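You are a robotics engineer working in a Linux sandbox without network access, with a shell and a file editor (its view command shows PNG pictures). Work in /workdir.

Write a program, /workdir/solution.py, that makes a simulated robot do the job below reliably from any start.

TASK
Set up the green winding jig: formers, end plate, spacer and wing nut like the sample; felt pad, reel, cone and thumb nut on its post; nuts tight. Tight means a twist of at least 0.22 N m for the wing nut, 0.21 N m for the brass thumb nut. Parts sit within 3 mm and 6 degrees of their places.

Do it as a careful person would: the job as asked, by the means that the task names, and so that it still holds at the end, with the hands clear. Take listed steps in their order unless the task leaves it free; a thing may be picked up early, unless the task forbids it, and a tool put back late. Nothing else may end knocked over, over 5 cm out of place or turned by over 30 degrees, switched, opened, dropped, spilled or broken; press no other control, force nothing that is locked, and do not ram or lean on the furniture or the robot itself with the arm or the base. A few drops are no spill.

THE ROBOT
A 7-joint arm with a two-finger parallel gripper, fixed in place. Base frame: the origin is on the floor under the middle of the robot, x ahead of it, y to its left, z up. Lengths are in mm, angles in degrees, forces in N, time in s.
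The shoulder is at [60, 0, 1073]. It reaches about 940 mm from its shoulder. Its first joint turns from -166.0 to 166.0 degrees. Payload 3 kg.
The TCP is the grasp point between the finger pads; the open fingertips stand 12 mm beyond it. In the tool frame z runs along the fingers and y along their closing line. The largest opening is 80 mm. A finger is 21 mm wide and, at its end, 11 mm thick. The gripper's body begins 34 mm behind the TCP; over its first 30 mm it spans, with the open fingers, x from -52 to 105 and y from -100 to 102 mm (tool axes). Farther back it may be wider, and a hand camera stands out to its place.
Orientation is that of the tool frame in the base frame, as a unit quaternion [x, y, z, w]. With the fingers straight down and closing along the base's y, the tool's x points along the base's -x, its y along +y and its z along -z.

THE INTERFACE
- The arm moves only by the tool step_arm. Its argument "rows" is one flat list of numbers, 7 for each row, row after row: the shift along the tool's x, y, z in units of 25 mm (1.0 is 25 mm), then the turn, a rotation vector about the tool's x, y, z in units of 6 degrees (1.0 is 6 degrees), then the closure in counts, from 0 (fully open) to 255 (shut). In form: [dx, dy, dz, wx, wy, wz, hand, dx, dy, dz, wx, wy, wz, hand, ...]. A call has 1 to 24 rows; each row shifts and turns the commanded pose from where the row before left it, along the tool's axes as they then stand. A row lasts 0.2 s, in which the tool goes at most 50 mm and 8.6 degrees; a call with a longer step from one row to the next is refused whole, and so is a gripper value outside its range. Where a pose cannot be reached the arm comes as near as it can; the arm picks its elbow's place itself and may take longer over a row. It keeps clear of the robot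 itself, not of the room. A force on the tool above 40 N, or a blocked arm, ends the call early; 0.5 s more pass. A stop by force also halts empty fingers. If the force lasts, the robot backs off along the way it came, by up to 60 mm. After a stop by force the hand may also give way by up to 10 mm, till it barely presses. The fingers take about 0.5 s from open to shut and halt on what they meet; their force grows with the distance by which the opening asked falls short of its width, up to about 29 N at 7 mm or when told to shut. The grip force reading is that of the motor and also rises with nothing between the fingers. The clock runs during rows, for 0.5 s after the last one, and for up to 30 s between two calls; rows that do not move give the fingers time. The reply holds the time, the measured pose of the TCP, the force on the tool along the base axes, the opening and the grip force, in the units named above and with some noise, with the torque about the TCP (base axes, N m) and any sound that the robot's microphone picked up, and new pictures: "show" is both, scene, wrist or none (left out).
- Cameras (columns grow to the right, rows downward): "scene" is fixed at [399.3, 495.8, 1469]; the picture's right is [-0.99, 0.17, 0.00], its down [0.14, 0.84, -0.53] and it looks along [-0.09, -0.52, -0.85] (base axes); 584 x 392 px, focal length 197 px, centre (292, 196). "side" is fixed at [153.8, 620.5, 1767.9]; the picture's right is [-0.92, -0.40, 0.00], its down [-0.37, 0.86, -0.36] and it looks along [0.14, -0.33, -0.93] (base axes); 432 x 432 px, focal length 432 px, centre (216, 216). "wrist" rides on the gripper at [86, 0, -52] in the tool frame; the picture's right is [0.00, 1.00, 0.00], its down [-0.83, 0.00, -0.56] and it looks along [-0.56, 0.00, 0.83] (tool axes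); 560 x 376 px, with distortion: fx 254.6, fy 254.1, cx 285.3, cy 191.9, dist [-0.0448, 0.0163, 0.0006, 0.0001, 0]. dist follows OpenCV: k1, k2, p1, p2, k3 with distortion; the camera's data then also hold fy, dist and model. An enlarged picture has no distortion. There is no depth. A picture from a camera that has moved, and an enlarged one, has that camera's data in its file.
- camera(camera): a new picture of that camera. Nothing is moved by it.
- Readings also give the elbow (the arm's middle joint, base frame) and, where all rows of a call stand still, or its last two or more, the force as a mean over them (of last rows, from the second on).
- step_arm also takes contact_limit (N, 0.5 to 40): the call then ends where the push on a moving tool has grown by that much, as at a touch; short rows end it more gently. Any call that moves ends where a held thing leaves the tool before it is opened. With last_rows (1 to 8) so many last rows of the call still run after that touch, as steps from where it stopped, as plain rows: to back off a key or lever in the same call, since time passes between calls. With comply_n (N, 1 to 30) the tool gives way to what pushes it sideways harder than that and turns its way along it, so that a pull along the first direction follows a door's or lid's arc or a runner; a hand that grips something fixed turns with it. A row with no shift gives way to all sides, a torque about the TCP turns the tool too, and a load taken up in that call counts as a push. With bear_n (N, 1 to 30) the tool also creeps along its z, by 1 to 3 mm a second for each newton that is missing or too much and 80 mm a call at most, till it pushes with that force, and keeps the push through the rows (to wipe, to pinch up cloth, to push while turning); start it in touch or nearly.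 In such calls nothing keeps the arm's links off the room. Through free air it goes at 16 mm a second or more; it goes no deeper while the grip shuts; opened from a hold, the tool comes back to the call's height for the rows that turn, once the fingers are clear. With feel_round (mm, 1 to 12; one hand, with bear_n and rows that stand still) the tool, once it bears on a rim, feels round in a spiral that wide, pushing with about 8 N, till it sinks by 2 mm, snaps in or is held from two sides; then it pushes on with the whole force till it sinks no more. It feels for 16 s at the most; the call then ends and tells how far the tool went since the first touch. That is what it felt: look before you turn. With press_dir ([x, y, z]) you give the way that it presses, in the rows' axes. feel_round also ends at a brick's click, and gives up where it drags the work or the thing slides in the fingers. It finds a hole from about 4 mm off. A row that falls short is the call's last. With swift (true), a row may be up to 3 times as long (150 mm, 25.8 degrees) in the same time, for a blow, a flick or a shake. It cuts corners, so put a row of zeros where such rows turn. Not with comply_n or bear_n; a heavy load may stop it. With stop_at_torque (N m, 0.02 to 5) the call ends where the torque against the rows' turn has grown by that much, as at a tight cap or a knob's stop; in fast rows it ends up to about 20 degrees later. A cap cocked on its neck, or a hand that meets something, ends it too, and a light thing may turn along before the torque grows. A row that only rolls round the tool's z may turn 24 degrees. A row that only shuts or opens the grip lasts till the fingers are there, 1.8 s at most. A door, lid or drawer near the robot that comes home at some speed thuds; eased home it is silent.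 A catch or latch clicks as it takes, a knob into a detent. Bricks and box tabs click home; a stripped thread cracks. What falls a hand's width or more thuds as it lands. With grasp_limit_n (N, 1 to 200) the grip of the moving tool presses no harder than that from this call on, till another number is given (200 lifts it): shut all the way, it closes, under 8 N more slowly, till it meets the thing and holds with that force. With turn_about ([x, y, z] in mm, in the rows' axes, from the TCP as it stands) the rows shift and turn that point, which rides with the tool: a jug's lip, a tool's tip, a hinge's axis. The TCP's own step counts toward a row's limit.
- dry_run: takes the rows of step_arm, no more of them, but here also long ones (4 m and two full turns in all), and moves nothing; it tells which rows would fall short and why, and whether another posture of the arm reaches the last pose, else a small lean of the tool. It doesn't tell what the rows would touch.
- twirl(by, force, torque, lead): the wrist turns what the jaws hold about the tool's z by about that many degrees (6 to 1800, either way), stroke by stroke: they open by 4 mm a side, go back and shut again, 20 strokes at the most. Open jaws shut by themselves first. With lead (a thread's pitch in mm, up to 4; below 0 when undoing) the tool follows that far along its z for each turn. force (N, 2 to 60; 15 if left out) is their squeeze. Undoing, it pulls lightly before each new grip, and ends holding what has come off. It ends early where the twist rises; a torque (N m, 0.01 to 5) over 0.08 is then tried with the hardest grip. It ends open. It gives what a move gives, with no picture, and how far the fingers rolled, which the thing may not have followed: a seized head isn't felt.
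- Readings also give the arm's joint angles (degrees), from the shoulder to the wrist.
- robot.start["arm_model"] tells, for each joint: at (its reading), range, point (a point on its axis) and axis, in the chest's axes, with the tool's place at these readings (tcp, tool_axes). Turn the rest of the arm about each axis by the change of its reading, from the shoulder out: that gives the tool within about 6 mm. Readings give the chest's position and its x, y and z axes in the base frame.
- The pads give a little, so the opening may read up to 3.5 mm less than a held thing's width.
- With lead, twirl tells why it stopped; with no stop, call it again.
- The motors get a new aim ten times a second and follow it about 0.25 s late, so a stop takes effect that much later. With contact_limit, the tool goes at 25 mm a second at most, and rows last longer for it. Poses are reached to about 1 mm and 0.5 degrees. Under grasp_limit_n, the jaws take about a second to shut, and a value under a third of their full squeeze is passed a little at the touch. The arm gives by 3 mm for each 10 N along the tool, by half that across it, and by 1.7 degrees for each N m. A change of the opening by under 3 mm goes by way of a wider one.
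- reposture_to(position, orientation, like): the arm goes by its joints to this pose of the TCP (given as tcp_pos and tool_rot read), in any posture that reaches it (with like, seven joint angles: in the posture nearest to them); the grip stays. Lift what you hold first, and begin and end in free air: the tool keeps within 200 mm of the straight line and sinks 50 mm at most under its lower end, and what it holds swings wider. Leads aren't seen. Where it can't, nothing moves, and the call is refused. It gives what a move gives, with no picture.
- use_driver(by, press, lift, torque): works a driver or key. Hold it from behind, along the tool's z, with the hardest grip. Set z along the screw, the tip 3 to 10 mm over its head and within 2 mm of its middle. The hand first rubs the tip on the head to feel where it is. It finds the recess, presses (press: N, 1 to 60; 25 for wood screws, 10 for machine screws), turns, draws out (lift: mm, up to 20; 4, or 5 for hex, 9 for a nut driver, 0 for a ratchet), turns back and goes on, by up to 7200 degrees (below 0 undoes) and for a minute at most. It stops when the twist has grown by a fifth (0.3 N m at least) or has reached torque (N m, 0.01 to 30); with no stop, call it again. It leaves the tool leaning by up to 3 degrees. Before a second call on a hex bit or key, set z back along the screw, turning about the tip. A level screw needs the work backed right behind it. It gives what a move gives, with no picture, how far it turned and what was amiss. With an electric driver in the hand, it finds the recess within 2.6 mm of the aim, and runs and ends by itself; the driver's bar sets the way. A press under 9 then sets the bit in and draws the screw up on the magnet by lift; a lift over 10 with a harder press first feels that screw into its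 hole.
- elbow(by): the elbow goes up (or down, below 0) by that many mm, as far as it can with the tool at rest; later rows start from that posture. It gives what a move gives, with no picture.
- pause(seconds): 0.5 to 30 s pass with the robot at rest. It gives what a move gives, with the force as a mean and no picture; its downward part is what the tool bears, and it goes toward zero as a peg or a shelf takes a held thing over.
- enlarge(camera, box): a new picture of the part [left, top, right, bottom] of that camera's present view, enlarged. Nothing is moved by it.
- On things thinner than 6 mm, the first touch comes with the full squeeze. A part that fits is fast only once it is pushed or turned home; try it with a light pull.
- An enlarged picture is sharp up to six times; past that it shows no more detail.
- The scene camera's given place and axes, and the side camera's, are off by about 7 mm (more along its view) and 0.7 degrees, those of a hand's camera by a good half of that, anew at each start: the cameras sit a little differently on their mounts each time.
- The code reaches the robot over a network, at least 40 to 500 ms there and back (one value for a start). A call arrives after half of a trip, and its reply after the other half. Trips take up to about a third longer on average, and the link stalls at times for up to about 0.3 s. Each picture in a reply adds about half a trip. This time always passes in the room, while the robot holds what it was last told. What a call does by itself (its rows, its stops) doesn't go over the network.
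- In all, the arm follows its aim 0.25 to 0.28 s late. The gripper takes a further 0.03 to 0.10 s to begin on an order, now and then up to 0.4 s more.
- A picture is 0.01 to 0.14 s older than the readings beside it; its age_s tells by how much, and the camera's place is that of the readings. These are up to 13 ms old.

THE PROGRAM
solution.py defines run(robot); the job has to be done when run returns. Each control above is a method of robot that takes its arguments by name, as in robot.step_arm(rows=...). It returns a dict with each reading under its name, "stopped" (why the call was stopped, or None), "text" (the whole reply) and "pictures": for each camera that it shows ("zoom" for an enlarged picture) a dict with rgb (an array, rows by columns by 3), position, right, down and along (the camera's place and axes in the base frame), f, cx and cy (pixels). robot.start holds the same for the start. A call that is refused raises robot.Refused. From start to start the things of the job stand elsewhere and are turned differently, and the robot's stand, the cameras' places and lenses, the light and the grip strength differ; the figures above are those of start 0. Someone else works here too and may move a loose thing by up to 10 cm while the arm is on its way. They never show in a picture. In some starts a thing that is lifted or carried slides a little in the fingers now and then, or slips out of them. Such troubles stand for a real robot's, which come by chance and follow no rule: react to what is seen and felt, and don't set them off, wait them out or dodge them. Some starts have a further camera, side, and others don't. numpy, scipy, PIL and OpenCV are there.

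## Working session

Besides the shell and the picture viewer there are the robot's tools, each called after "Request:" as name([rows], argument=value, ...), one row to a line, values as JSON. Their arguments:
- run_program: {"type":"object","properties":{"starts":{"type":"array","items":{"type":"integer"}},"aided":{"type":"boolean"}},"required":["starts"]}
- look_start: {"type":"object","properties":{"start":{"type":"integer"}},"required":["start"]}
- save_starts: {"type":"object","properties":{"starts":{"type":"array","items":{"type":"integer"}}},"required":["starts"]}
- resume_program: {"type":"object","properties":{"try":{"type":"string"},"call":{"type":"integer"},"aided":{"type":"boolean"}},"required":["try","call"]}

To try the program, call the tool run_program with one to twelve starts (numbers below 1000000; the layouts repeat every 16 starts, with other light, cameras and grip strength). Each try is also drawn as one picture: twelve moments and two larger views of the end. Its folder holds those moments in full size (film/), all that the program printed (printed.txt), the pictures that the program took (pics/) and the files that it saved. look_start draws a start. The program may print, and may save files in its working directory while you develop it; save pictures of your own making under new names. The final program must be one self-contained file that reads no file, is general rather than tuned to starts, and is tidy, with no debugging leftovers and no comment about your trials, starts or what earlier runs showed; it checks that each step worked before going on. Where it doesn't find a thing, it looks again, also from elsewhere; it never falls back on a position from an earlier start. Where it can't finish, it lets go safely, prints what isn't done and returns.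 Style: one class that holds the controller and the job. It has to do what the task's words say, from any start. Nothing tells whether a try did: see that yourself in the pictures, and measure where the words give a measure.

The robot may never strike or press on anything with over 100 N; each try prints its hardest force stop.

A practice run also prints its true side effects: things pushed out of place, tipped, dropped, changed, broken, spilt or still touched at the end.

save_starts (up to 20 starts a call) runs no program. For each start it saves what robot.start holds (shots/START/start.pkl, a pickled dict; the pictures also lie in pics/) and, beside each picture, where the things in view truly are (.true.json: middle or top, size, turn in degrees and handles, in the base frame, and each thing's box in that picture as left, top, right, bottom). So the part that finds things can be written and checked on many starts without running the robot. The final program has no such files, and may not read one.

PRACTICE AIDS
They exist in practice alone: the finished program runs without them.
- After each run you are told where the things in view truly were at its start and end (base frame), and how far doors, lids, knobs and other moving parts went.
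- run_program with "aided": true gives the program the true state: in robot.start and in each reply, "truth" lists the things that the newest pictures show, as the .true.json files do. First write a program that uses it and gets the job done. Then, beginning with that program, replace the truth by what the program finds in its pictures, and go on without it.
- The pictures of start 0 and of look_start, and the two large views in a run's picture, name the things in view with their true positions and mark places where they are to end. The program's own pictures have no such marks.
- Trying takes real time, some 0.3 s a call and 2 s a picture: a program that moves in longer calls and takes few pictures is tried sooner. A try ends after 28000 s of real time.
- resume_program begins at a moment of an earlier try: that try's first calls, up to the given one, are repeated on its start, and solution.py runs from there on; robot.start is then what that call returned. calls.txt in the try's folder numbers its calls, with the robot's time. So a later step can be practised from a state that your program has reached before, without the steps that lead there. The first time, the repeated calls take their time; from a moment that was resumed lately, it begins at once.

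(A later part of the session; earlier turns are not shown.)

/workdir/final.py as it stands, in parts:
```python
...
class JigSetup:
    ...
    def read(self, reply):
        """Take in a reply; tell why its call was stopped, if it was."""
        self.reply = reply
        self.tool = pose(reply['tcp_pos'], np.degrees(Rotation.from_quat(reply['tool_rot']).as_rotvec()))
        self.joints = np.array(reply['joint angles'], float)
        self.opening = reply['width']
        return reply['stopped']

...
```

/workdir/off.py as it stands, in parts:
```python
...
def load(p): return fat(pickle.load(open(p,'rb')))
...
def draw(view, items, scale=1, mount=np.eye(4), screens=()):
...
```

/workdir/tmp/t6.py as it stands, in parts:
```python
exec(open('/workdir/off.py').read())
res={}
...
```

```bash
cd /workdir && cat > lg.sh <<'EOF'
#!/bin/bash
# lg.sh dir depth : the method traces down to that depth
awk -v D=$2 '{match($0,/^ */); if (RLENGTH<=2*D+1 && ($1=="<" || $1==">" || $1=="END")) print NR": "substr($0,RLENGTH/2)}' $1/log.txt | cut -c1-${3:-130}
EOF
chmod +x lg.sh; ./lg.sh runs/024_start1 3 | grep -v ' > ' | sed 's/ \+/ /g' | head -120; tail -n1 runs/024_start1/log.txt
```

```text
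8: < view_from_above [view1] cpu 0.1 real 5
18: < view_round [view2 view3 view4 view5 view6] cpu 0.3 real 22
41: < survey [view7 view8 view9 view10 view11 view12 view13 ..18] cpu 1.0 real 71
67: < find_jig [view1 view7 view8 view9 view10 view11 view12 ..19] cpu 3.2 real 72
164: < search None cpu 11.9 real 113
165: < map_bench None cpu 13.8 real 115
168: < plan_grasp {tool=<555.4 306.9 773.6 y13.2 t0.0> hold=<0.0 0.0 13.5 y-90.0 t0.0> span=36.80 opening=50.80 cost=4.44} cp
170: < plan_grasp {tool=<555.4 306.9 773.6 y13.2 t0.0> hold=<0.0 0.0 13.5 y-90.0 t0.0> span=36.80 opening=50.80 cost=5.23} cp
172: < plan_grasp {tool=<489.1 461.7 779.1 y8.2 t0.0> hold=<0.0 0.0 19.0 y15.0 t0.0> span=28.12 opening=42.12 cost=1.23} cpu 
174: < plan_grasp {tool=<489.1 461.7 779.1 y8.2 t0.0> hold=<0.0 0.0 19.0 y15.0 t0.0> span=28.12 opening=42.12 cost=1.23} cpu 
176: < plan_grasp {tool=<523.5 203.5 776.1 y-117.9 t0.0> hold=<-0.0 0.0 16.0 y0.0 t0.0> span=48.00 opening=62.00 cost=0.79} c
178: < plan_grasp {tool=<523.5 203.5 776.1 y-105.9 t0.0> hold=<0.0 -0.0 16.0 y0.0 t0.0> span=53.37 opening=67.37 cost=2.29} c
180: < plan_grasp {tool=<561.4 391.7 773.6 y144.1 t0.0> hold=<-0.0 0.0 13.5 y-0.0 t0.0> span=46.00 opening=60.00 cost=1.23} c
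182: < plan_grasp {tool=<561.4 391.7 773.6 y156.1 t0.0> hold=<-0.0 0.0 13.5 y0.0 t0.0> span=51.50 opening=65.50 cost=4.02} cp
197: < pick_up True cpu 0.2 real 127
237: < set_down None cpu 5.5 real 146
238: < clear_the_way None cpu 7.2 real 146
256: < pick_up True cpu 0.3 real 156
283: < put_on_pin True cpu 1.5 real 189
293: < is_seated True cpu 0.4 real 203
294: < install True cpu 2.2 real 203
312: < pick_up True cpu 0.3 real 218
338: < put_on_pin True cpu 1.2 real 231
348: < is_seated False cpu 0.3 real 239
350: < lose None cpu 0.0 real 239
478: < pick_up True cpu 40.6 real 374
511: < set_down None cpu 1.8 real 400
528: < pick_up True cpu 0.4 real 416
554: < put_on_pin True cpu 1.1 real 434
564: < is_seated True cpu 0.4 real 442
565: < install True cpu 46.0 real 442
582: < pick_up True cpu 1.4 real 456
622: < set_down None cpu 8.5 real 490
639: < pick_up True cpu 0.3 real 510
664: < put_on_pin True cpu 0.9 real 540
674: < is_seated True cpu 0.2 real 550
675: < install True cpu 11.3 real 550
693: < pick_up True cpu 0.2 real 563
720: < put_on_pin True cpu 0.8 real 609
730: < is_seated True cpu 0.3 real 619
731: < install True cpu 1.3 real 619
749: < pick_up True cpu 0.3 real 638
773: < put_on_pin True cpu 0.7 real 659
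783: < is_seated False cpu 0.2 real 668
785: < lose None cpu 0.0 real 668
888: < pick_up True cpu 20.0 real 750
915: < put_on_pin True cpu 0.8 real 765
925: < is_seated False cpu 0.3 real 778
927: < lose None cpu 0.0 real 778
1030: < pick_up True cpu 23.0 real 867
1055: < put_on_pin True cpu 0.9 real 904
1065: < is_seated False cpu 0.3 real 915
1067: < lose None cpu 0.0 real 915
1163: < pick_up True cpu 15.8 real 992
1190: < put_on_pin True cpu 0.8 real 1009
1200: < is_seated False cpu 0.3 real 1018
1202: < lose None cpu 0.0 real 1018
1295: < pick_up True cpu 15.5 real 1088
1322: < put_on_pin True cpu 0.9 real 1100
1332: < is_seated True cpu 0.2 real 1107
1333: < install True cpu 80.0 real 1107
1349: < pick_up True cpu 0.6 real 1117
1376: < put_on_pin True cpu 0.9 real 1154
1386: < is_seated False cpu 0.2 real 1163
1388: < lose None cpu 0.0 real 1163
1550: < pick_up True cpu 12.3 real 1271
1577: < put_on_pin True cpu 0.7 real 1283
1587: < is_seated True cpu 0.2 real 1290
1588: < install True cpu 14.8 real 1290
1606: < pick_up True cpu 0.3 real 1299
1639: < set_down None cpu 1.2 real 1318
1654: < pick_up True cpu 0.2 real 1330
1680: < put_on_pin True cpu 0.7 real 1344
1756: < run_down None cpu 0.2 real 1455
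1767: < is_seated True cpu 0.6 real 1468
1768: < install True cpu 3.1 real 1468
1786: < pick_up True cpu 0.4 real 1485
1813: < put_on_pin True cpu 0.7 real 1503
1823: < is_seated True cpu 0.2 real 1510
1824: < install True cpu 1.3 real 1510
1842: < pick_up True cpu 0.5 real 1522
1868: < put_on_pin True cpu 1.1 real 1537
1878: < is_seated True cpu 0.3 real 1546
1879: < install True cpu 1.9 real 1546
1897: < pick_up True cpu 0.7 real 1555
1921: < put_on_pin True cpu 0.8 real 1567
1931: < is_seated True cpu 0.2 real 1578
1932: < install True cpu 1.7 real 1578
1944: < pick_up False cpu 2.4 real 1589
1997: < find True cpu 2.9 real 1660
2014: < pick_up True cpu 2.7 real 1676
2050: < set_down None cpu 2.5 real 1695
2067: < pick_up True cpu 0.4 real 1705
2094: < put_on_pin True cpu 0.5 real 1721
2190: < run_down None cpu 0.2 real 1810
2200: < is_seated False cpu 0.2 real 1819
2202: < lose None cpu 0.0 real 1819
2262: < pick_up True cpu 3.5 real 1869
2269: < put_on_pin False cpu 0.2 real 1871
2303: < set_down None cpu 1.9 real 1887
2436: < pick_up False cpu 17.4 real 2020
2483: < find True cpu 3.9 real 2068
2500: < pick_up True cpu 0.6 real 2085
2510: < put_on_pin False cpu 0.2 real 2089
2573: < pick_up True cpu 4.4 real 2152
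2583: < put_on_pin False cpu 0.2 real 2156
2646: < pick_up True cpu 4.3 real 2211
2656: < put_on_pin False cpu 0.2 real 2215
2716: < pick_up True cpu 3.7 real 2267
2726: < put_on_pin False cpu 0.2 real 2272
2788: < pick_up True cpu 4.2 real 2322
2798: < put_on_pin False cpu 0.2 real 2326
2799: < install False cpu 56.7 real 2326
2802: < first_yaw 391.25 cpu 0.0 real 2326
2810: < lower 0.08 cpu 0.0 real 2333
2834: < turn_on [911.37 True] cpu 0.1 real 2379
2848: < tighten True cpu 0.1 real 2397
2849: < work [mounting the thumb nut tightening the thumb nut] cpu 244.7 real 2397
2850: < run None cpu 244.7 real 2397
2851: END real 2397 cpu 246
 END real 2397 cpu 246
```

```bash
cd /workdir && sh() { sed -n "$2p" runs/024_start$1/log.txt | sed 's/^ \+//; s/ cpu.*//; s/ q \[.*\]//' | cut -c1-190; }; sh 1 239,350; echo ...; sh 1 773,785;  echo ...; sh 1 1376,1388; echo ...; sh 1 2190,2202
```

```text
> install largest former 
> pick_up largest former 
> plan_grasp largest former array 
< plan_grasp {tool=<677.0 256.1 776.1 y-68.5 t0.0> hold=<-0.0 0.0 16.0 y0.0 t0.0> span=56.00 opening=70.00 cost=1.23}
#88 repo 0  t151 <677.4 256.2 1004.6 y-68.7 t0.1> F [0.0, -0.1, 0.5] Tz 0.01 w 59.0 0.0  
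#89 step 1  t152 <677.2 256.0 1005.1 y-68.6 t0.1> F [-0.9, -0.7, 0.0] Tz 0.01 w 70.0 0.0  
#90 step 5  t154 <677.0 255.7 815.5 y-68.6 t0.1> F [0.0, 0.6, 1.2] Tz 0.01 w 70.0 0.0  
= sweep  [<677.0 256.1 760.1 y-68.5 t0.0>]
= fit [view38] {frame=<677.3 255.9 760.1 y-68.5 t0.0> support=0.78 evidence=294.81}
#92 step 1  t155 <677.0 256.5 816.1 y-68.6 t0.1> F [-0.1, 0.4, -0.9] Tz 0.01 w 70.0 0.0  
#93 step 1  t156 <677.4 255.2 815.9 y-68.6 t0.5> F [-0.5, -0.4, 1.0] Tz -0.01 w 70.0 0.1  
#94 step 1  t157 <677.0 256.6 815.8 y-68.6 t0.1> F [0.5, -0.2, 0.6] Tz 0.0 w 70.0 0.0  
#95 step 1  t158 <677.9 256.0 816.9 y-68.6 t0.1> F [-0.4, -0.2, 0.2] Tz -0.02 w 70.0 0.1  
> lower <677.3 255.9 776.1 y-68.5 t0.0> 
#96 step 9 {'contact_limit': 4} t160 <677.1 255.0 776.4 y-68.6 t0.1> F [0.7, 1.2, 0.4] Tz -0.01 w 70.0 0.0  
< lower 0.33
#97 step 1  t162 <676.9 254.9 776.3 y-68.6 t0.1> F [0.1, -0.3, -0.6] Tz 0.03 w 55.0 27.0  
< pick_up True
> put_on_pin  
> yaw_for_pin largest former array 
< yaw_for_pin 270
> carry <374.1 391.2 926.1 y45.0 t0.0> array 
#98 step 20  t167 <373.1 391.1 949.0 y45.2 t0.1> F [-0.6, -0.5, -0.4] Tz 0.0 w 55.0 27.1  
< carry True
> measure_hold  
= sweep  [<1.8 -0.0 -15.0 y-0.0 t0.0>]
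= fit [view39] {frame=<0.4 -0.0 -16.2 y-0.0 t0.0> support=0.67 evidence=184.66}
= fit [view39] {frame=<-0.1 -0.1 -15.9 y-0.0 t0.0> support=0.70 evidence=198.83}
= sweep  [<1.8 -0.0 -15.0 y-0.0 t0.0> <-1.6 -0.0 -15.9 y-0.0 t6.0> <-6.2 -0.0 -20.9 y-0.0 t6.0>]
= fit [view39] {frame=<0.1 -0.0 -16.2 y-0.1 t0.5> support=0.69 evidence=189.61}
= fit [view39] {frame=<-0.1 -0.1 -14.9 y0.2 t1.9> support=0.67 evidence=168.72}
= fit [view39] {frame=<-7.0 0.0 -22.3 y0.0 t6.5> support=0.19 evidence=-91.20}
= fit [view39] {frame=<0.0 -0.1 -16.0 y-0.1 t0.5> support=0.70 evidence=203.15}
< measure_hold True
#100 step 1  t169 <374.6 390.7 931.2 y45.2 t0.1> F [0.3, -0.2, -0.2] Tz 0.01 w 55.0 26.9  
#101 step 1  t170 <374.0 392.3 931.1 y45.2 t0.1> F [-0.6, 0.6, -0.2] Tz 0.0 w 55.0 27.0  
#102 step 1  t171 <373.5 391.3 931.3 y44.6 t0.1> F [0.1, 0.1, -0.7] Tz 0.01 w 55.0 26.7  
#103 step 1  t172 <374.4 390.7 930.8 y45.0 t0.4> F [-0.8, 0.2, -0.2] Tz -0.03 w 55.0 27.0  
> slide_on largest former <374.0 391.3 878.1 y45.0 t0.0> <374.0 391.3 931.0 y45.0 t0.0> 
> lower <374.0 391.3 878.1 y45.0 t0.0> 
#104 step 11 {'contact_limit': 4} t175 <373.9 391.0 893.6 y45.0 t0.5> F [-0.4, -2.7, -0.6] Tz 0.01 w 55.0 26.8 stopped in row 10: the force on the tool changed by as much as was ask 
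< lower 15.53
#105 step 4 {'bear_n': 8, 'feel_round': 3} t195 <373.9 390.2 875.6 y45.2 t0.7> F [-2.6, -5.0, 12.0] Tz -0.08 w 55.0 27.5  
< slide_on True
< put_on_pin True
#106 step 1  t196 <373.6 390.4 875.6 y45.3 t0.6> F [0.0, 0.2, 0.1] Tz -0.01 w 69.1 0.1  
> is_seated largest former 4 
> view_round [374.1, 391.2, 819.6] 70.60 [[-90 20] [0 20] [-45 20] [180 20] [90 20]] 2 
#107 step 4  t198 <374.7 391.8 1000.2 y45.2 t0.6> F [0.1, 0.0, -1.3] Tz 0.03 w 69.1 0.0  
#108 repo 0  t202 <324.9 430.8 1041.7 y-38.6 t19.8> F [0.0, -1.0, -0.6] Tz -0.01 w 69.1 0.0  
#110 repo 0  t205 <334.7 342.5 1040.6 y51.3 t19.9> F [0.4, -0.6, 0.9] Tz -0.02 w 69.1 0.1  
< view_round [view40 view41]
= sweep  [<374.1 391.2 818.1 y-135.0 t0.0>]
= fit [view40 view41] {frame=<374.1 391.2 810.8 y-135.2 t0.0> support=0.81 evidence=289.63}
< is_seated True
< install True
> install large former 
> pick_up large former 
> plan_grasp large former array 
< plan_grasp {tool=<523.5 203.5 776.1 y-117.9 t0.0> hold=<-0.0 0.0 16.0 y0.0 t0.0> span=48.00 opening=62.00 cost=0.79}
#112 repo 0  t210 <523.8 202.9 1005.0 y-118.0 t0.1> F [1.0, -1.0, 0.2] Tz 0.01 w 69.1 0.0  
#113 step 1  t212 <523.7 203.1 1005.0 y-117.9 t0.1> F [-0.5, 0.3, -0.2] Tz -0.02 w 62.0 0.0  
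#114 step 5  t213 <524.8 204.1 816.1 y-118.0 t0.1> F [0.3, 0.3, -0.2] Tz -0.03 w 62.0 0.0  
= sweep  [<523.5 202.7 760.1 y-117.9 t0.0>]
= fit [view42] {frame=<523.9 203.2 760.1 y-117.8 t0.0> support=0.82 evidence=293.36}
#116 step 1  t215 <522.9 203.6 815.4 y-117.9 t0.1> F [0.5, 0.0, -0.1] Tz 0.01 w 62.0 0.0  
#117 step 1  t216 <523.8 202.8 816.6 y-117.5 t0.5> F [-0.9, 0.0, 0.1] Tz -0.02 w 62.0 0.0  
#118 step 1  t216 <523.7 203.3 816.6 y-117.9 t0.5> F [0.8, -0.3, 0.3] Tz -0.04 w 62.0 0.1  
#119 step 1  t217 <523.8 203.0 815.5 y-118.0 t0.1> F [0.5, 0.3, 0.4] Tz -0.01 w 62.0 0.0  
> lower <523.9 203.2 776.1 y-117.8 t0.0> 
#120 step 8 {'contact_limit': 4} t220 <523.7 203.2 777.0 y-117.9 t0.1> F [0.3, 0.7, -0.1] Tz -0.02 w 62.0 0.2  
< lower 0.93
#121 step 1  t221 <523.6 203.3 777.0 y-117.9 t0.3> F [0.0, 0.4, 0.0] Tz 0.0 w 46.8 27.4  
< pick_up True
> put_on_pin  
> yaw_for_pin large former array 
< yaw_for_pin 90
> carry <374.1 391.2 926.1 y-135.0 t0.0> array 
#122 step 13  t225 <373.5 391.5 948.9 y-134.8 t0.4> F [0.2, -0.8, -0.6] Tz 0.01 w 46.8 26.9  
< carry True
> measure_hold  
= sweep  [<-6.0 -0.0 -20.0 y-0.0 t0.0>]
= fit [view43] {frame=<-2.4 -0.5 -17.6 y-0.0 t0.0> support=0.45 evidence=50.51}
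= fit [view43] {frame=<-0.7 0.2 -16.9 y0.0 t0.0> support=0.71 evidence=178.34}
= sweep  [<-3.0 -0.0 -18.0 y-0.0 t0.0> <-2.2 -0.0 -15.9 y-0.0 t6.0> <1.0 0.6 -12.8 y-0.0 t12.0>]
= fit [view43] {frame=<-0.8 0.2 -17.0 y0.1 t0.1> support=0.71 evidence=179.85}
= fit [view43] {frame=<-0.9 0.2 -14.7 y0.3 t2.7> support=0.67 evidence=152.25}
= fit [view43] {frame=<-0.2 0.5 -12.0 y-0.3 t13.8> support=0.38 evidence=12.27}
= fit [view43] {frame=<-0.8 0.2 -17.0 y0.1 t0.2> support=0.71 evidence=179.13}
< measure_hold True
#124 step 1  t227 <373.2 390.5 932.6 y-134.8 t0.4> F [0.1, -0.4, -1.4] Tz 0.01 w 46.8 26.9  
#125 step 1  t228 <374.6 390.9 932.5 y-135.3 t0.4> F [-0.1, -0.2, -1.4] Tz 0.0 w 46.8 27.3  
#126 step 1  t229 <373.3 390.2 931.2 y-134.8 t0.4> F [0.1, -0.4, -0.7] Tz 0.02 w 46.8 27.2  
#127 step 1  t230 <372.8 391.8 931.9 y-134.8 t0.4> F [-0.5, 0.0, -0.9] Tz 0.03 w 46.8 26.9  
> slide_on large former <373.4 390.9 878.1 y-135.0 t0.0> <373.4 390.9 932.0 y-135.0 t0.0> 
> lower <373.4 390.9 878.1 y-135.0 t0.0> 
#128 step 11 {'contact_limit': 4} t233 <373.9 391.1 877.9 y-135.3 t0.3> F [-1.2, 0.6, -0.5] Tz -0.01 w 46.8 27.1  
< lower -0.17
< slide_on True
< put_on_pin True
#129 step 1  t234 <374.0 391.0 878.0 y-135.3 t0.3> F [0.0, -0.3, -0.1] Tz 0.0 w 61.0 0.1  
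> is_seated large former 4 
> view_round [374.1, 391.2, 834.6] 65.63 [[-90 20] [0 20] [-45 20] [180 20] [90 20]] 2 
#130 step 4  t235 <373.6 391.0 1004.9 y-135.3 t0.3> F [0.5, -0.3, 0.0] Tz 0.01 w 61.0 0.0  
#131 repo 0  t238 <324.7 431.7 1056.6 y-38.4 t19.8> F [0.8, 0.4, -0.1] Tz -0.03 w 61.0 0.0  
#133 repo 0  t242 <334.4 342.3 1056.3 y51.2 t19.8> F [-0.6, 0.1, 0.3] Tz -0.02 w 61.0 0.1  
< view_round [view44 view45]
= sweep  [<373.3 391.2 838.1 y-135.0 t0.0>]
= fit [view44 view45] {frame=<373.1 391.8 835.9 y-134.3 t0.0> support=0.48 evidence=73.64}
< is_seated False
> lose large former [374.1, 391.2, 827.1] 
< lose None
...
< put_on_pin True
#293 step 1  t579 <374.3 391.3 885.6 y-135.1 t0.2> F [-0.1, 0.3, -0.4] Tz -0.02 w 59.9 0.1  
> is_seated end plate 4 
> view_round [374.1, 391.2, 877.1] 52.37 [[-90 20] [0 20] [-45 20] [180 20] [90 20]] 2 
#294 step 4  t580 <374.7 392.1 1005.1 y-135.1 t0.2> F [-0.2, 1.0, -1.1] Tz 0.02 w 59.9 0.0  
#295 repo 0  t583 <324.5 431.2 1098.7 y-38.8 t20.1> F [0.5, 0.7, -0.2] Tz -0.01 w 59.9 0.0  
#297 repo 0  t586 <334.9 342.4 1098.6 y51.2 t20.1> F [0.7, 0.0, 0.0] Tz -0.01 w 59.9 0.1  
< view_round [view84 view85]
= sweep  [<374.1 391.2 887.1 y-135.0 t0.0>]
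= fit [view84 view85] {frame=<373.6 391.7 885.6 y-135.1 t0.0> support=0.57 evidence=62.13}
< is_seated False
> lose end plate [374.1, 391.2, 872.1] 
< lose None
...
< put_on_pin True
#514 step 1  t999 <372.9 391.4 897.8 y-90.0 t0.3> F [0.0, -0.2, -0.1] Tz 0.02 w 34.5 0.0  
> is_seated spacer 4 
> view_round [374.1, 391.2, 890.1] 25.64 [[-90 20] [0 20] [-45 20] [180 20] [90 20]] 2 
#515 step 4  t1000 <373.0 391.9 1005.0 y-90.0 t0.3> F [-1.4, 0.5, -0.3] Tz -0.01 w 34.5 0.0  
#516 repo 0  t1002 <325.3 431.2 1111.6 y-38.6 t20.0> F [-0.4, 0.2, -0.7] Tz 0.02 w 34.5 0.0  
#518 repo 0  t1006 <336.2 342.4 1111.3 y51.3 t19.9> F [0.1, 0.1, -1.2] Tz 0.05 w 34.5 0.1  
< view_round [view156 view157]
= sweep  [<373.3 391.2 878.1 y-135.0 t0.0>]
= fit [view156 view157] {frame=<373.3 391.4 877.6 y-135.0 t0.0> support=0.85 evidence=55.22}
< is_seated False
> lose spacer [374.1, 391.2, 882.1] 
< lose None
...
< run_down None
#923 step 1  t1654 <457.8 305.0 861.6 y-111.3 t0.0> F [-0.5, -0.7, 0.7] Tz 0.0 w 42.5 0.1  
> is_seated thumb nut 4 
> view_round [458.9, 306.4, 849.2] 28.32 [[-90 20] [0 20] [-45 20] [180 20] [90 20]] 2 
#924 step 5  t1656 <458.5 306.0 1005.4 y-111.3 t0.1> F [-0.8, -0.5, 0.2] Tz 0.0 w 42.5 0.1  
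#925 repo 0  t1658 <420.9 356.3 1070.9 y-52.3 t20.0> F [0.8, -0.2, -0.5] Tz 0.01 w 42.5 0.1  
#927 repo 0  t1662 <409.5 267.7 1071.4 y37.6 t20.1> F [0.4, -0.4, 0.2] Tz 0.0 w 42.5 0.1  
< view_round [view238 view239]
= sweep  [<458.9 306.4 856.1 y-135.0 t0.0>]
= fit [view238 view239] {frame=<458.6 306.1 833.0 y-135.0 t0.0> support=0.94 evidence=77.98}
< is_seated False
> lose thumb nut [458.9, 306.4, 842.1] 
< lose None
```

```bash
cd /workdir && cat mont.py; cat > vv.py <<'EOF'
# vv.py dir n n n ... -> tmp/vv.png
exec(open('/workdir/off.py').read())
d=sys.argv[1]; ims=[]
for n in sys.argv[2:]:
    v=load('%s/v%03d.pkl'%(d,int(n)))['view']; im=draw(v,[]); im=cv2.resize(im,(int(im.shape[1]*330/im.shape[0]),330),interpolation=cv2.INTER_AREA)
    cv2.putText(im,n,(4,18),0,.6,(0,255,255),2); ims.append(im)
W=max(i.shape[1] for i in ims); C=3 if len(ims)!=4 and len(ims)!=8 else (2 if len(ims)==4 else 4)
ims=[np.pad(i,((0,0),(0,W-i.shape[1]),(0,0))) for i in ims]
while len(ims)%C: ims.append(0*ims[0])
cv2.imwrite('/workdir/tmp/vv.png',np.vstack([np.hstack(ims[i:i+C]) for i in range(0,len(ims),C)]))
EOF
python3 vv.py runs/024_start1 44 45 84 85 156 157 238 239
```

```text
import sys,cv2,numpy as np
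def mont(ims,out,cols=3,scale=1.0,labels=None):
    ims=[cv2.resize(i,None,fx=scale,fy=scale,interpolation=cv2.INTER_CUBIC) if scale!=1 else i.copy() for i in ims]
    h=max(i.shape[0] for i in ims); w=max(i.shape[1] for i in ims)
    rows=(len(ims)+cols-1)//cols
    M=np.zeros((rows*h,cols*w,3),np.uint8)
    for k,i in enumerate(ims):
        i=np.ascontiguousarray(i)
        if labels: cv2.putText(i,str(labels[k]),(4,16),0,0.5,(0,255,255),1)
        M[k//cols*h:k//cols*h+i.shape[0],k%cols*w:k%cols*w+i.shape[1]]=i
    cv2.imwrite(out,M)
if __name__=='__main__':
    out,cols,scale=sys.argv[1],int(sys.argv[2]),float(sys.argv[3])
    mont([cv2.imread(f) for f in sys.argv[4:]],out,cols,scale,[f.split('/')[-1] for f in sys.argv[4:]])
```

View /workdir/tmp/vv.png

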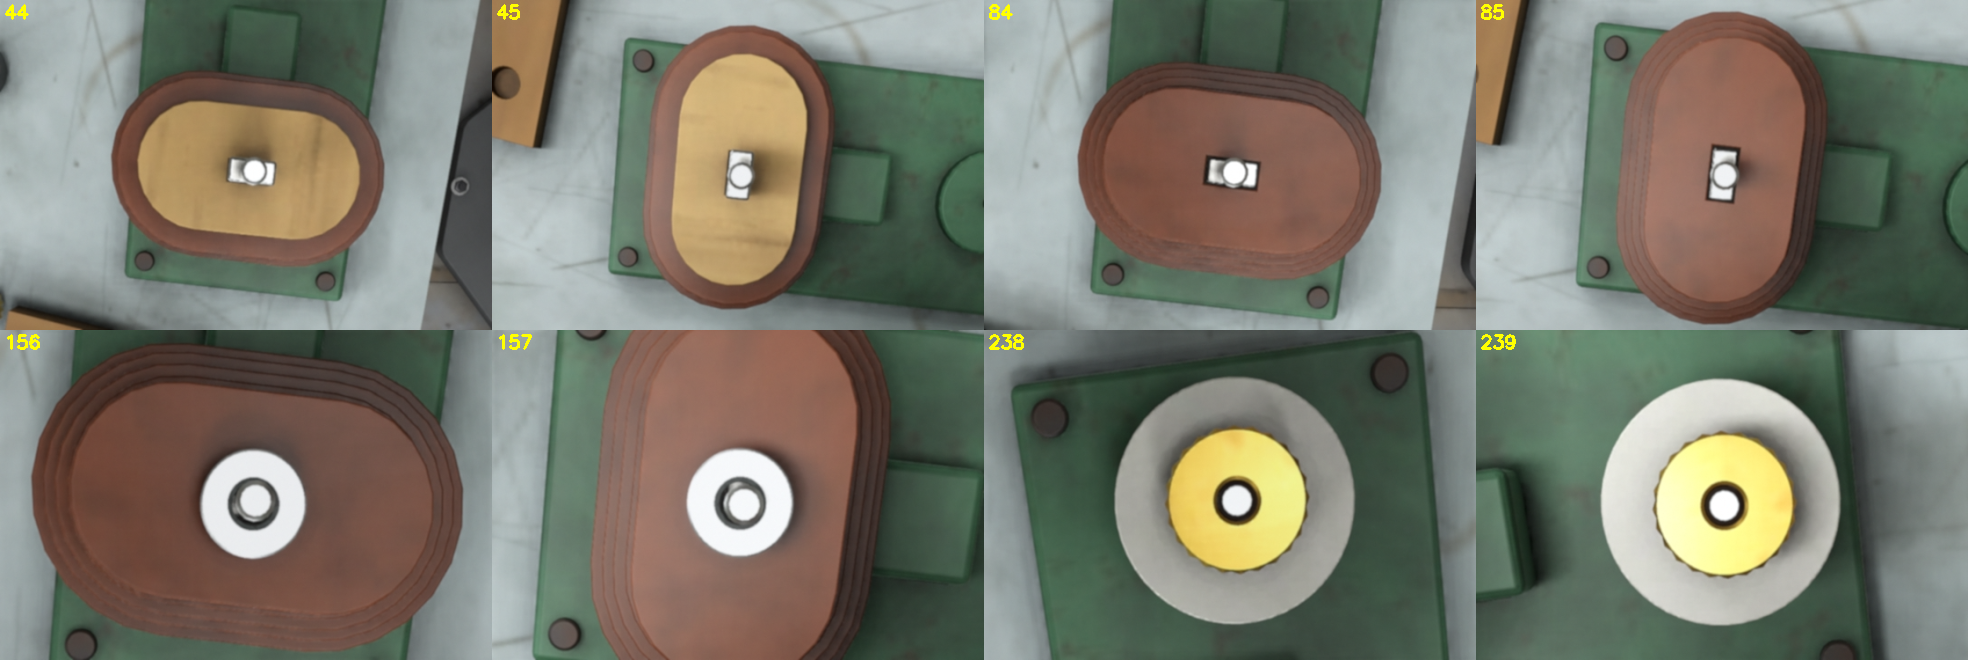

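```bash
cd /workdir && cat > sh.sh <<'EOF'
#!/bin/bash
# sh.sh dir range
sed -n "$2p" $1/log.txt | sed 's/^ \+//; s/ cpu.*//; s/ q \[.*\]//; s/stopped in row/STOP/; s/the force on the tool changed by as much as was ask/touch/; s/contact_limit/cl/; s/support/s/; s/evidence/e/' | cut -c1-${3:-170}
EOF
chmod +x sh.sh; ./sh.sh runs/024_start1 566,600; echo ...; ./sh.sh runs/024_start1 1589,1770 | grep -v '^= sweep'
```

```text
> install small former 
> pick_up small former 
> plan_grasp small former array 
< plan_grasp {tool=<863.1 11.6 777.7 y-119.1 t10.0> hold=<3.1 0.0 17.4 y-0.0 t10.0> span=40.00 opening=54.00 cost=5.73}
#212 repo 0  t414 <863.1 11.0 1004.5 y-119.1 t10.0> F [0.2, -0.2, -0.2] Tz 0.01 w 61.0 0.1  
#213 step 1  t415 <863.1 11.4 1004.6 y-118.9 t10.0> F [-0.2, -0.8, 0.2] Tz -0.01 w 54.0 0.1  
#214 step 5  t417 <862.9 12.1 817.3 y-118.9 t10.0> F [-0.1, -0.2, -0.6] Tz -0.02 w 54.0 0.1  
= sweep  [<863.9 11.6 760.1 y-119.1 t0.0>]
= fit [view70] {frame=<863.7 11.7 760.1 y-119.2 t0.0> s=0.81 e=252.74}
#216 step 1  t418 <863.8 11.5 818.6 y-119.5 t10.0> F [-0.1, 0.0, 0.7] Tz 0.01 w 54.0 0.1  
#217 step 1  t419 <863.8 11.1 817.5 y-119.4 t9.9> F [0.6, 0.5, 1.0] Tz 0.0 w 54.0 0.1  
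#218 step 1  t420 <864.0 11.5 818.0 y-118.9 t10.0> F [-0.3, 0.6, -0.4] Tz -0.02 w 54.0 0.1  
> lower <863.7 11.7 777.7 y-119.2 t10.0> 
#219 step 9 {'cl': 4} t423 <863.7 12.2 777.7 y-118.9 t10.0> F [0.2, -0.3, -0.3] Tz -0.06 w 54.0 0.0  
< lower -0.01
#220 step 1  t424 <863.3 11.8 777.2 y-119.4 t10.0> F [-0.7, -0.7, 0.4] Tz -0.02 w 38.8 27.5  
< pick_up True
> set_down  
> free_spots small former 
< free_spots array
> carry <589.4 208.5 778.2 y-139.4 t10.0> array 
#221 step 14  t428 <590.2 207.3 845.6 y-139.2 t9.9> F [1.1, 0.6, -0.5] Tz 0.0 w 38.8 27.6  
< carry True
#222 step 1  t429 <590.0 208.9 817.8 y-139.2 t9.8> F [0.6, 0.0, -0.2] Tz 0.0 w 38.8 26.9  
> lower <589.4 208.5 778.2 y-139.4 t10.0> 
#223 step 8 {'cl': 4} t431 <588.2 208.4 778.2 y-139.2 t10.3> F [-0.2, 0.4, -0.2] Tz 0.02 w 38.8 27.0  
< lower -0.01
#224 step 1  t432 <588.3 208.4 778.4 y-139.5 t10.3> F [0.1, -0.6, 0.4] Tz 0.05 w 52.9 0.1  
> lose small former [589.4, 208.5, 760.1] 
< lose None
> examine small former [589.4, 208.5, 760.1] 
> view_round [589.4, 208.5, 773.6] 76.67 [[-90 45] [-90 -8] [0 40] [0 25] [-170 0] [90 20] [-90 20] ..9] 3 
#225 step 6  t434 <588.2 208.6 1005.2 y-139.5 t10.2> F [0.5, -0.5, 0.1] Tz 0.0 w 52.9 0.0  
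#226 repo 0  t436 <534.3 348.6 1005.0 y-68.7 t44.9> F [0.3, -0.2, 0.0] Tz -0.04 w 52.9 0.1  
#228 repo 0  t439 <607.6 163.4 1005.3 y-68.3 t8.1> F [-1.2, -0.1, 0.8] Tz 0.0 w 52.9 0.0  
...
> install wing nut 
> pick_up wing nut 
> plan_grasp wing nut array 
< plan_grasp {tool=<555.4 306.9 773.6 y13.2 t0.0> hold=<0.0 0.0 13.5 y-90.0 t0.0> span=36.80 opening=50.80 cost=4.44}
#595 repo 0  t1131 <555.0 308.0 1005.3 y13.2 t0.2> F [-0.3, 0.4, -0.1] Tz 0.0 w 34.6 0.2  
#596 step 1  t1133 <555.5 307.1 1005.4 y13.2 t0.2> F [1.2, -0.6, -1.1] Tz 0.05 w 50.6 0.1  
#597 step 5  t1135 <555.3 308.6 812.8 y13.2 t0.1> F [-0.9, 0.0, 0.1] Tz 0.03 w 50.6 0.1  
= fit [view187] {frame=<555.5 306.3 760.1 y103.1 t0.0> s=0.87 e=108.62}
#599 step 1  t1136 <554.9 306.0 813.1 y13.2 t0.1> F [-0.7, -0.3, 0.7] Tz 0.01 w 50.6 0.2  
#600 step 1  t1137 <555.6 305.5 814.2 y12.7 t0.1> F [0.6, -0.1, 0.5] Tz -0.02 w 50.6 0.1  
#601 step 1  t1138 <555.0 305.9 814.1 y13.2 t0.1> F [0.2, -0.1, -0.1] Tz 0.02 w 50.6 0.0  
#602 step 1  t1139 <556.0 306.7 813.3 y13.2 t0.3> F [-0.1, 0.6, 0.4] Tz -0.01 w 50.6 0.1  
> lower <555.5 306.3 773.6 y13.1 t0.0> 
#603 step 8 {'cl': 4} t1141 <555.1 305.9 773.3 y12.7 t0.1> F [-0.2, -0.5, -0.8] Tz 0.01 w 50.6 0.1  
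< lower -0.27
#604 step 1  t1143 <555.1 305.8 773.2 y12.7 t0.1> F [0.3, -0.1, -0.2] Tz -0.04 w 35.8 27.6  
< pick_up True
> set_down  
> free_spots wing nut 
< free_spots array
> carry <623.3 276.4 774.1 y12.7 t0.0> array 
#605 step 5  t1145 <622.8 276.7 825.1 y12.7 t0.3> F [-0.4, 0.3, 0.1] Tz 0.01 w 35.8 27.3  
< carry True
#606 step 1  t1146 <624.2 276.7 815.1 y12.7 t0.3> F [-0.1, 0.8, 0.3] Tz 0.0 w 35.8 27.0  
> lower <623.3 276.4 774.1 y12.7 t0.0> 
#607 step 9 {'cl': 4} t1148 <622.5 275.8 773.2 y12.7 t0.2> F [0.2, -0.6, -0.1] Tz -0.01 w 35.8 27.4 STOP 9: touche 
< lower -0.87
#608 step 1  t1150 <622.5 275.8 773.2 y12.7 t0.2> F [-0.1, 0.1, -0.5] Tz 0.04 w 50.1 0.0  
> lose wing nut [623.3, 276.4, 760.1] 
< lose None
> examine wing nut [623.3, 276.4, 760.1] 
> view_round [623.3, 276.4, 774.8] 47.23 [[-90 45] [-90 -8] [0 40] [0 25] [-170 0] [90 20] [-90 20] ..9] 3 
#609 step 6  t1152 <622.0 275.7 1004.8 y12.7 t0.2> F [0.3, 0.5, -1.1] Tz 0.06 w 50.1 0.0  
#610 repo 0  t1155 <556.3 411.8 1005.2 y-63.9 t45.0> F [0.2, -0.5, 0.5] Tz -0.01 w 50.1 0.0  
#612 repo 0  t1158 <644.6 232.9 1004.7 y-63.9 t7.9> F [-0.1, -0.3, 0.2] Tz 0.01 w 50.1 0.1  
#614 repo 0  t1161 <501.6 216.8 1004.6 y25.9 t40.1> F [-0.7, -0.5, 0.3] Tz 0.01 w 50.1 0.0  
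< view_round [view188 view189 view190]
= fit [view188 view189 view190] {frame=<623.1 276.6 760.1 y103.1 t0.4> s=0.79 e=87.98}
= fit [view188 view189 view190] {frame=<623.6 276.8 759.9 y109.5 t7.3> s=0.54 e=38.51}
= fit [view188 view189 view190] {frame=<623.1 276.8 759.8 y119.5 t0.7> s=0.53 e=36.03}
= fit [view188 view189 view190] {frame=<623.2 276.7 759.5 y91.1 t1.9> s=0.51 e=32.28}
= fit [view188 view189 view190] {frame=<623.2 276.5 759.8 y82.4 t2.0> s=0.49 e=27.39}
= fit [view188 view189 view190] {frame=<624.0 275.0 772.4 y109.2 t9.4> s=0.42 e=13.54}
= fit [view188] {frame=<623.1 276.6 760.1 y103.1 t0.4> s=0.79 e=85.90}
= fit [view189] {frame=<623.1 276.6 760.1 y103.1 t0.4> s=0.81 e=92.18}
= fit [view190] {frame=<623.1 276.6 760.1 y103.1 t0.4> s=0.77 e=86.74}
= has_colour  True
< examine True
< set_down None
> pick_up wing nut 
> plan_grasp wing nut array 
< plan_grasp {tool=<623.1 276.5 773.6 y103.1 t0.0> hold=<0.0 0.0 13.5 y0.0 t0.0> span=15.80 opening=29.80 cost=0.79}
#616 repo 0  t1169 <623.1 276.4 1004.9 y103.2 t0.2> F [0.2, -1.0, 0.2] Tz 0.02 w 50.1 0.0  
#617 step 1  t1170 <623.0 276.6 1004.9 y103.2 t0.2> F [-0.2, 0.4, 0.4] Tz -0.01 w 30.0 0.1  
#618 step 5  t1172 <623.3 277.2 813.9 y102.8 t0.4> F [0.3, 0.1, -0.2] Tz -0.01 w 30.0 0.1  
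= fit [view191] {frame=<622.9 276.5 760.1 y102.8 t0.0> s=0.86 e=93.40}
#620 step 1  t1174 <622.0 276.1 812.9 y102.8 t0.2> F [-0.9, 1.1, -1.0] Tz -0.02 w 30.0 0.1  
#621 step 1  t1174 <622.8 276.2 813.9 y102.8 t0.3> F [-0.3, -0.2, -0.1] Tz -0.04 w 30.0 0.0  
> lower <622.9 276.5 773.6 y102.8 t0.0> 
#622 step 9 {'cl': 4} t1177 <622.6 276.8 773.8 y102.8 t0.4> F [0.4, -0.4, -0.5] Tz 0.0 w 30.0 0.1  
< lower 0.23
#623 step 1  t1178 <622.5 276.7 773.7 y102.8 t0.4> F [-0.6, 0.2, -0.7] Tz 0.01 w 15.4 26.9  
< pick_up True
> put_on_pin  
> first_yaw wing nut 
< first_yaw 391.25
> carry <374.1 391.2 923.6 y31.2 t0.0> array 
#624 step 24  t1184 <482.6 341.2 899.5 y-94.5 t0.4> F [-0.7, 0.3, -0.3] Tz 0.0 w 15.4 27.0  
#625 step 17  t1188 <374.2 391.0 947.0 y31.3 t0.2> F [-0.6, -0.7, 0.3] Tz 0.03 w 15.4 26.5  
< carry True
> measure_hold  
= fit [view192] {frame=<0.3 0.7 -12.9 y0.0 t0.0> s=0.82 e=76.47}
= fit [view192] {frame=<0.3 0.7 -12.9 y-0.0 t0.0> s=0.81 e=75.29}
= fit [view192] {frame=<-0.9 0.5 -13.7 y-0.6 t0.6> s=0.82 e=77.92}
= fit [view192] {frame=<-0.6 0.8 -13.1 y0.0 t25.8> s=0.53 e=33.62}
= fit [view192] {frame=<-5.0 0.8 -13.1 y-0.1 t50.9> s=0.54 e=36.00}
= fit [view192] {frame=<0.3 0.6 -13.0 y-0.4 t0.4> s=0.80 e=74.03}
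< measure_hold True
#627 step 1  t1189 <374.0 390.7 927.8 y31.7 t0.1> F [-1.0, -0.1, 0.0] Tz -0.01 w 15.4 26.8  
#628 step 1  t1190 <374.7 390.3 928.9 y31.1 t0.5> F [-0.1, 0.5, -0.7] Tz -0.02 w 15.4 27.4  
#629 step 1  t1191 <374.2 390.5 927.8 y31.2 t0.1> F [-0.7, -0.3, -0.3] Tz 0.02 w 15.4 27.4  
> slide_on wing nut <374.1 390.5 911.0 y31.2 t0.0> <374.1 390.5 928.0 y31.2 t0.0> 
> lower <374.1 390.5 918.5 y31.2 t0.0> 
#630 step 2 {'cl': 4} t1193 <374.2 390.8 919.1 y31.2 t0.4> F [-0.7, 0.6, 1.3] Tz -0.02 w 15.4 27.4 STOP 2: touche 
< lower 0.63
< slide_on True
< put_on_pin True
> run_down wing nut 
#631 step 8 {'bear_n': 3} t1196 <372.6 390.0 918.6 y-149.1 t0.1> F [-2.8, -2.8, 1.1] Tz -0.02 w 15.4 26.7  
> grip_again wing nut 31.21 919.07 
#632 step 1  t1197 <373.6 390.3 917.5 y-148.8 t0.2> F [-0.2, 0.1, 0.3] Tz 0.0 w 46.4 0.0  
#633 step 8  t1199 <374.1 390.2 917.3 y31.7 t0.2> F [-0.5, 0.1, 0.1] Tz -0.01 w 46.4 0.0  
#634 step 1  t1200 <373.2 391.9 919.8 y30.9 t0.2> F [-0.2, -0.3, -1.2] Tz -0.01 w 46.4 0.0  
#635 step 1  t1201 <374.1 391.3 918.5 y30.9 t0.2> F [0.5, 0.5, 0.0] Tz -0.02 w 46.4 0.1  
#636 step 1  t1202 <374.3 391.0 918.6 y31.2 t0.0> F [-0.5, -0.3, 0.4] Tz 0.06 w 15.5 27.2  
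< grip_again None
> turn_on wing nut 9 919.07 
#637 step 8 {'stop_at_torque': 0.15} t1204 <372.4 389.9 918.1 y-149.4 t0.2> F [-5.8, -3.6, -0.4] Tz -0.04 w 15.5 26.9  
> grip_again wing nut 31.21 918.45 
#638 step 1  t1206 <372.4 389.9 918.1 y-149.6 t0.2> F [-0.1, -1.1, 0.4] Tz -0.04 w 46.4 0.0  
#639 step 9  t1208 <374.4 391.7 919.3 y32.3 t0.3> F [0.1, -0.8, 0.3] Tz -0.02 w 46.4 0.1  
#640 step 1  t1209 <374.2 390.7 918.5 y30.9 t0.5> F [-0.2, -0.7, -0.4] Tz 0.0 w 46.4 0.1  
#641 step 1  t1211 <374.1 390.8 918.4 y30.9 t0.5> F [-1.0, 1.2, -0.4] Tz -0.01 w 15.4 27.1  
< grip_again None
#642 step 8 {'stop_at_torque': 0.15} t1213 <373.0 390.0 917.6 y-149.4 t0.2> F [-3.9, -2.0, 1.4] Tz 0.04 w 15.4 27.0  
> grip_again wing nut 31.21 917.82 
#643 step 1  t1215 <373.0 390.0 917.7 y-149.6 t0.2> F [0.1, 0.2, 0.0] Tz -0.01 w 46.4 0.1  
#644 step 9  t1218 <374.5 390.6 917.6 y31.9 t0.1> F [0.7, 0.2, 1.2] Tz 0.01 w 46.4 0.1  
#645 step 1  t1219 <374.2 390.8 917.7 y31.0 t0.1> F [0.1, 0.6, -0.2] Tz -0.01 w 46.4 0.0  
#646 step 1  t1220 <374.1 390.9 917.7 y31.0 t0.0> F [0.1, -1.4, -0.1] Tz 0.05 w 15.6 26.7  
< grip_again None
#647 step 8 {'stop_at_torque': 0.15} t1222 <372.8 389.9 917.1 y-149.3 t0.2> F [-4.3, -4.4, -0.6] Tz -0.04 w 15.6 27.3  
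> grip_again wing nut 31.21 917.20 
#648 step 1  t1224 <372.8 389.9 917.2 y-149.4 t0.2> F [1.2, -0.4, -0.3] Tz 0.0 w 46.4 0.1  
#649 step 9  t1226 <373.5 391.6 918.2 y32.0 t0.2> F [0.0, 0.0, 0.0] Tz -0.04 w 46.4 0.0  
#650 step 1  t1227 <374.4 390.9 917.2 y30.6 t0.3> F [-0.4, -0.4, 0.3] Tz -0.01 w 46.4 0.0  
#651 step 1  t1228 <374.3 390.9 917.2 y31.1 t0.3> F [0.3, 0.5, 0.7] Tz 0.0 w 46.4 0.0  
#652 step 1  t1229 <374.4 390.8 917.2 y31.1 t0.3> F [1.0, -0.8, 0.1] Tz 0.03 w 15.4 27.1  
< grip_again None
#653 step 8 {'stop_at_torque': 0.15} t1233 <374.2 390.7 916.8 y-148.8 t0.3> F [0.0, -1.1, -1.2] Tz -0.05 w 14.5 27.3  
> grip_again wing nut 31.21 916.57 
#654 step 1  t1234 <374.3 390.9 917.3 y-148.8 t0.3> F [0.0, 0.0, 0.1] Tz 0.01 w 46.6 0.1  
#655 step 8  t1237 <374.2 391.2 917.1 y32.0 t0.2> F [0.4, 0.3, -0.1] Tz -0.01 w 46.6 0.1  
#656 step 1  t1238 <374.1 391.2 917.1 y30.5 t0.2> F [0.2, -0.9, 1.1] Tz 0.01 w 46.6 0.0  
#657 step 1  t1239 <374.1 391.3 916.0 y31.1 t0.3> F [0.1, 0.1, -0.2] Tz -0.02 w 46.6 0.0  
#658 step 1  t1240 <374.4 390.9 916.1 y31.0 t0.3> F [1.9, -0.5, -0.8] Tz 0.02 w 14.5 27.0  
< grip_again None
#659 step 8 {'stop_at_torque': 0.15} t1242 <372.5 390.1 915.4 y-148.9 t0.4> F [-1.3, -5.5, -0.3] Tz -0.03 w 14.5 26.8  
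> grip_again wing nut 31.21 915.95 
#660 step 1  t1244 <372.5 390.2 915.4 y-148.9 t0.4> F [0.2, 0.3, 0.4] Tz -0.01 w 46.5 0.1  
#661 step 9  t1246 <373.8 391.4 916.4 y31.5 t0.3> F [-0.3, 0.2, -0.1] Tz 0.0 w 46.5 0.0  
#662 step 1  t1248 <374.0 390.9 916.3 y31.3 t0.4> F [0.6, -1.6, 0.5] Tz -0.02 w 14.3 27.2  
< grip_again None
#663 step 8 {'stop_at_torque': 0.15} t1250 <372.8 389.8 915.5 y-148.9 t0.2> F [-2.6, -5.4, 1.0] Tz 0.03 w 14.3 26.8  
> grip_again wing nut 31.21 915.32 
#664 step 1  t1251 <372.8 389.9 915.6 y-148.8 t0.2> F [0.3, 0.2, 1.1] Tz -0.01 w 46.6 0.0  
#665 step 9  t1254 <374.3 391.4 916.0 y31.6 t0.3> F [1.0, 0.6, 0.8] Tz -0.03 w 46.6 0.1  
#666 step 1  t1255 <373.6 392.0 914.9 y31.2 t0.2> F [-0.1, -0.2, 0.5] Tz -0.01 w 46.6 0.1  
#667 step 1  t1256 <373.7 390.5 916.2 y30.7 t0.4> F [-0.4, -1.1, -0.3] Tz 0.0 w 46.6 0.0  
#668 step 1  t1257 <374.3 391.2 914.8 y31.2 t0.4> F [-0.6, 0.1, 1.0] Tz 0.01 w 46.6 0.0  
#669 step 1  t1258 <374.4 390.9 914.9 y31.2 t0.4> F [0.1, -0.1, 0.5] Tz 0.02 w 14.5 26.9  
< grip_again None
#670 step 8 {'stop_at_torque': 0.15} t1260 <372.3 389.8 914.5 y-148.9 t0.2> F [-7.1, -5.5, -0.7] Tz -0.05 w 14.5 26.2  
> grip_again wing nut 31.21 914.70 
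#671 step 1  t1262 <372.4 389.9 914.5 y-149.1 t0.2> F [-0.1, -0.7, 0.0] Tz 0.01 w 46.5 0.1  
#672 step 9  t1264 <374.5 391.3 915.3 y32.2 t0.3> F [0.4, 0.4, 0.1] Tz 0.02 w 46.5 0.1  
#673 step 1  t1265 <374.3 390.8 914.3 y30.7 t0.2> F [0.6, -0.8, -0.4] Tz 0.03 w 46.5 0.2  
#674 step 1  t1266 <374.1 391.0 914.8 y31.4 t0.2> F [-0.5, 0.6, 0.9] Tz 0.02 w 46.5 0.0  
#675 step 1  t1268 <374.1 390.9 914.8 y31.3 t0.2> F [1.6, -1.8, 0.4] Tz 0.02 w 14.3 25.5  
< grip_again None
#676 step 8 {'stop_at_torque': 0.15} t1270 <372.8 389.7 914.0 y-148.8 t0.5> F [-3.6, -4.7, 2.2] Tz -0.03 w 14.3 25.6  
> grip_again wing nut 31.21 914.07 
#677 step 1  t1272 <372.8 389.6 914.1 y-148.9 t0.3> F [0.5, 0.2, 0.5] Tz -0.02 w 46.3 0.1  
#678 step 9  t1274 <373.3 391.1 914.9 y31.6 t0.2> F [-0.6, 0.5, -0.2] Tz 0.01 w 46.3 0.1  
#679 step 1  t1275 <374.7 391.2 913.7 y31.0 t0.3> F [-0.3, -0.7, -0.4] Tz -0.02 w 46.3 0.1  
#680 step 1  t1276 <373.7 392.0 915.0 y31.1 t0.1> F [0.2, 0.2, 0.5] Tz 0.01 w 46.3 0.1  
#681 step 1  t1277 <374.5 391.2 913.2 y31.1 t0.3> F [-0.8, -0.6, -0.2] Tz 0.04 w 46.3 0.0  
#682 step 1  t1278 <373.9 391.2 914.4 y31.6 t0.1> F [0.1, 0.0, 0.0] Tz 0.03 w 46.3 0.1  
#683 step 1  t1279 <374.0 390.8 914.4 y31.6 t0.1> F [0.2, -2.7, -0.1] Tz -0.04 w 14.2 27.1  
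< grip_again None
#684 step 8 {'stop_at_torque': 0.15} t1281 <372.8 389.8 913.7 y-148.7 t0.3> F [-4.6, -5.7, 2.0] Tz -0.02 w 14.2 27.0  
< turn_on [913.45 False]
< run_down None
#685 step 1  t1283 <372.8 389.8 913.7 y-148.7 t0.3> F [-0.2, -0.4, -0.2] Tz -0.01 w 29.4 0.0  
> is_seated wing nut 4 
> view_round [374.1, 391.2, 906.8] 31.23 [[-90 20] [0 20] [-45 20] [180 20] [90 20]] 2 
#686 step 3  t1284 <373.1 390.7 1005.8 y-148.7 t0.2> F [0.4, -0.7, -0.5] Tz 0.01 w 29.4 0.1  
#687 repo 0  t1287 <324.6 430.2 1128.4 y-38.5 t20.0> F [-0.4, -0.5, -0.6] Tz 0.01 w 29.4 0.1  
#689 repo 0  t1291 <334.9 341.8 1127.9 y51.3 t20.0> F [-0.3, 0.9, -0.7] Tz 0.01 w 29.4 0.1  
< view_round [view193 view194]
= fit [view193 view194] {frame=<374.3 391.3 899.1 y-125.8 t0.0> s=0.84 e=84.21}
= fit [view193 view194] {frame=<375.0 388.9 887.0 y-133.9 t0.0> s=0.42 e=12.33}
< is_seated True
< install True
> install felt pad 
> pick_up felt pad 
```

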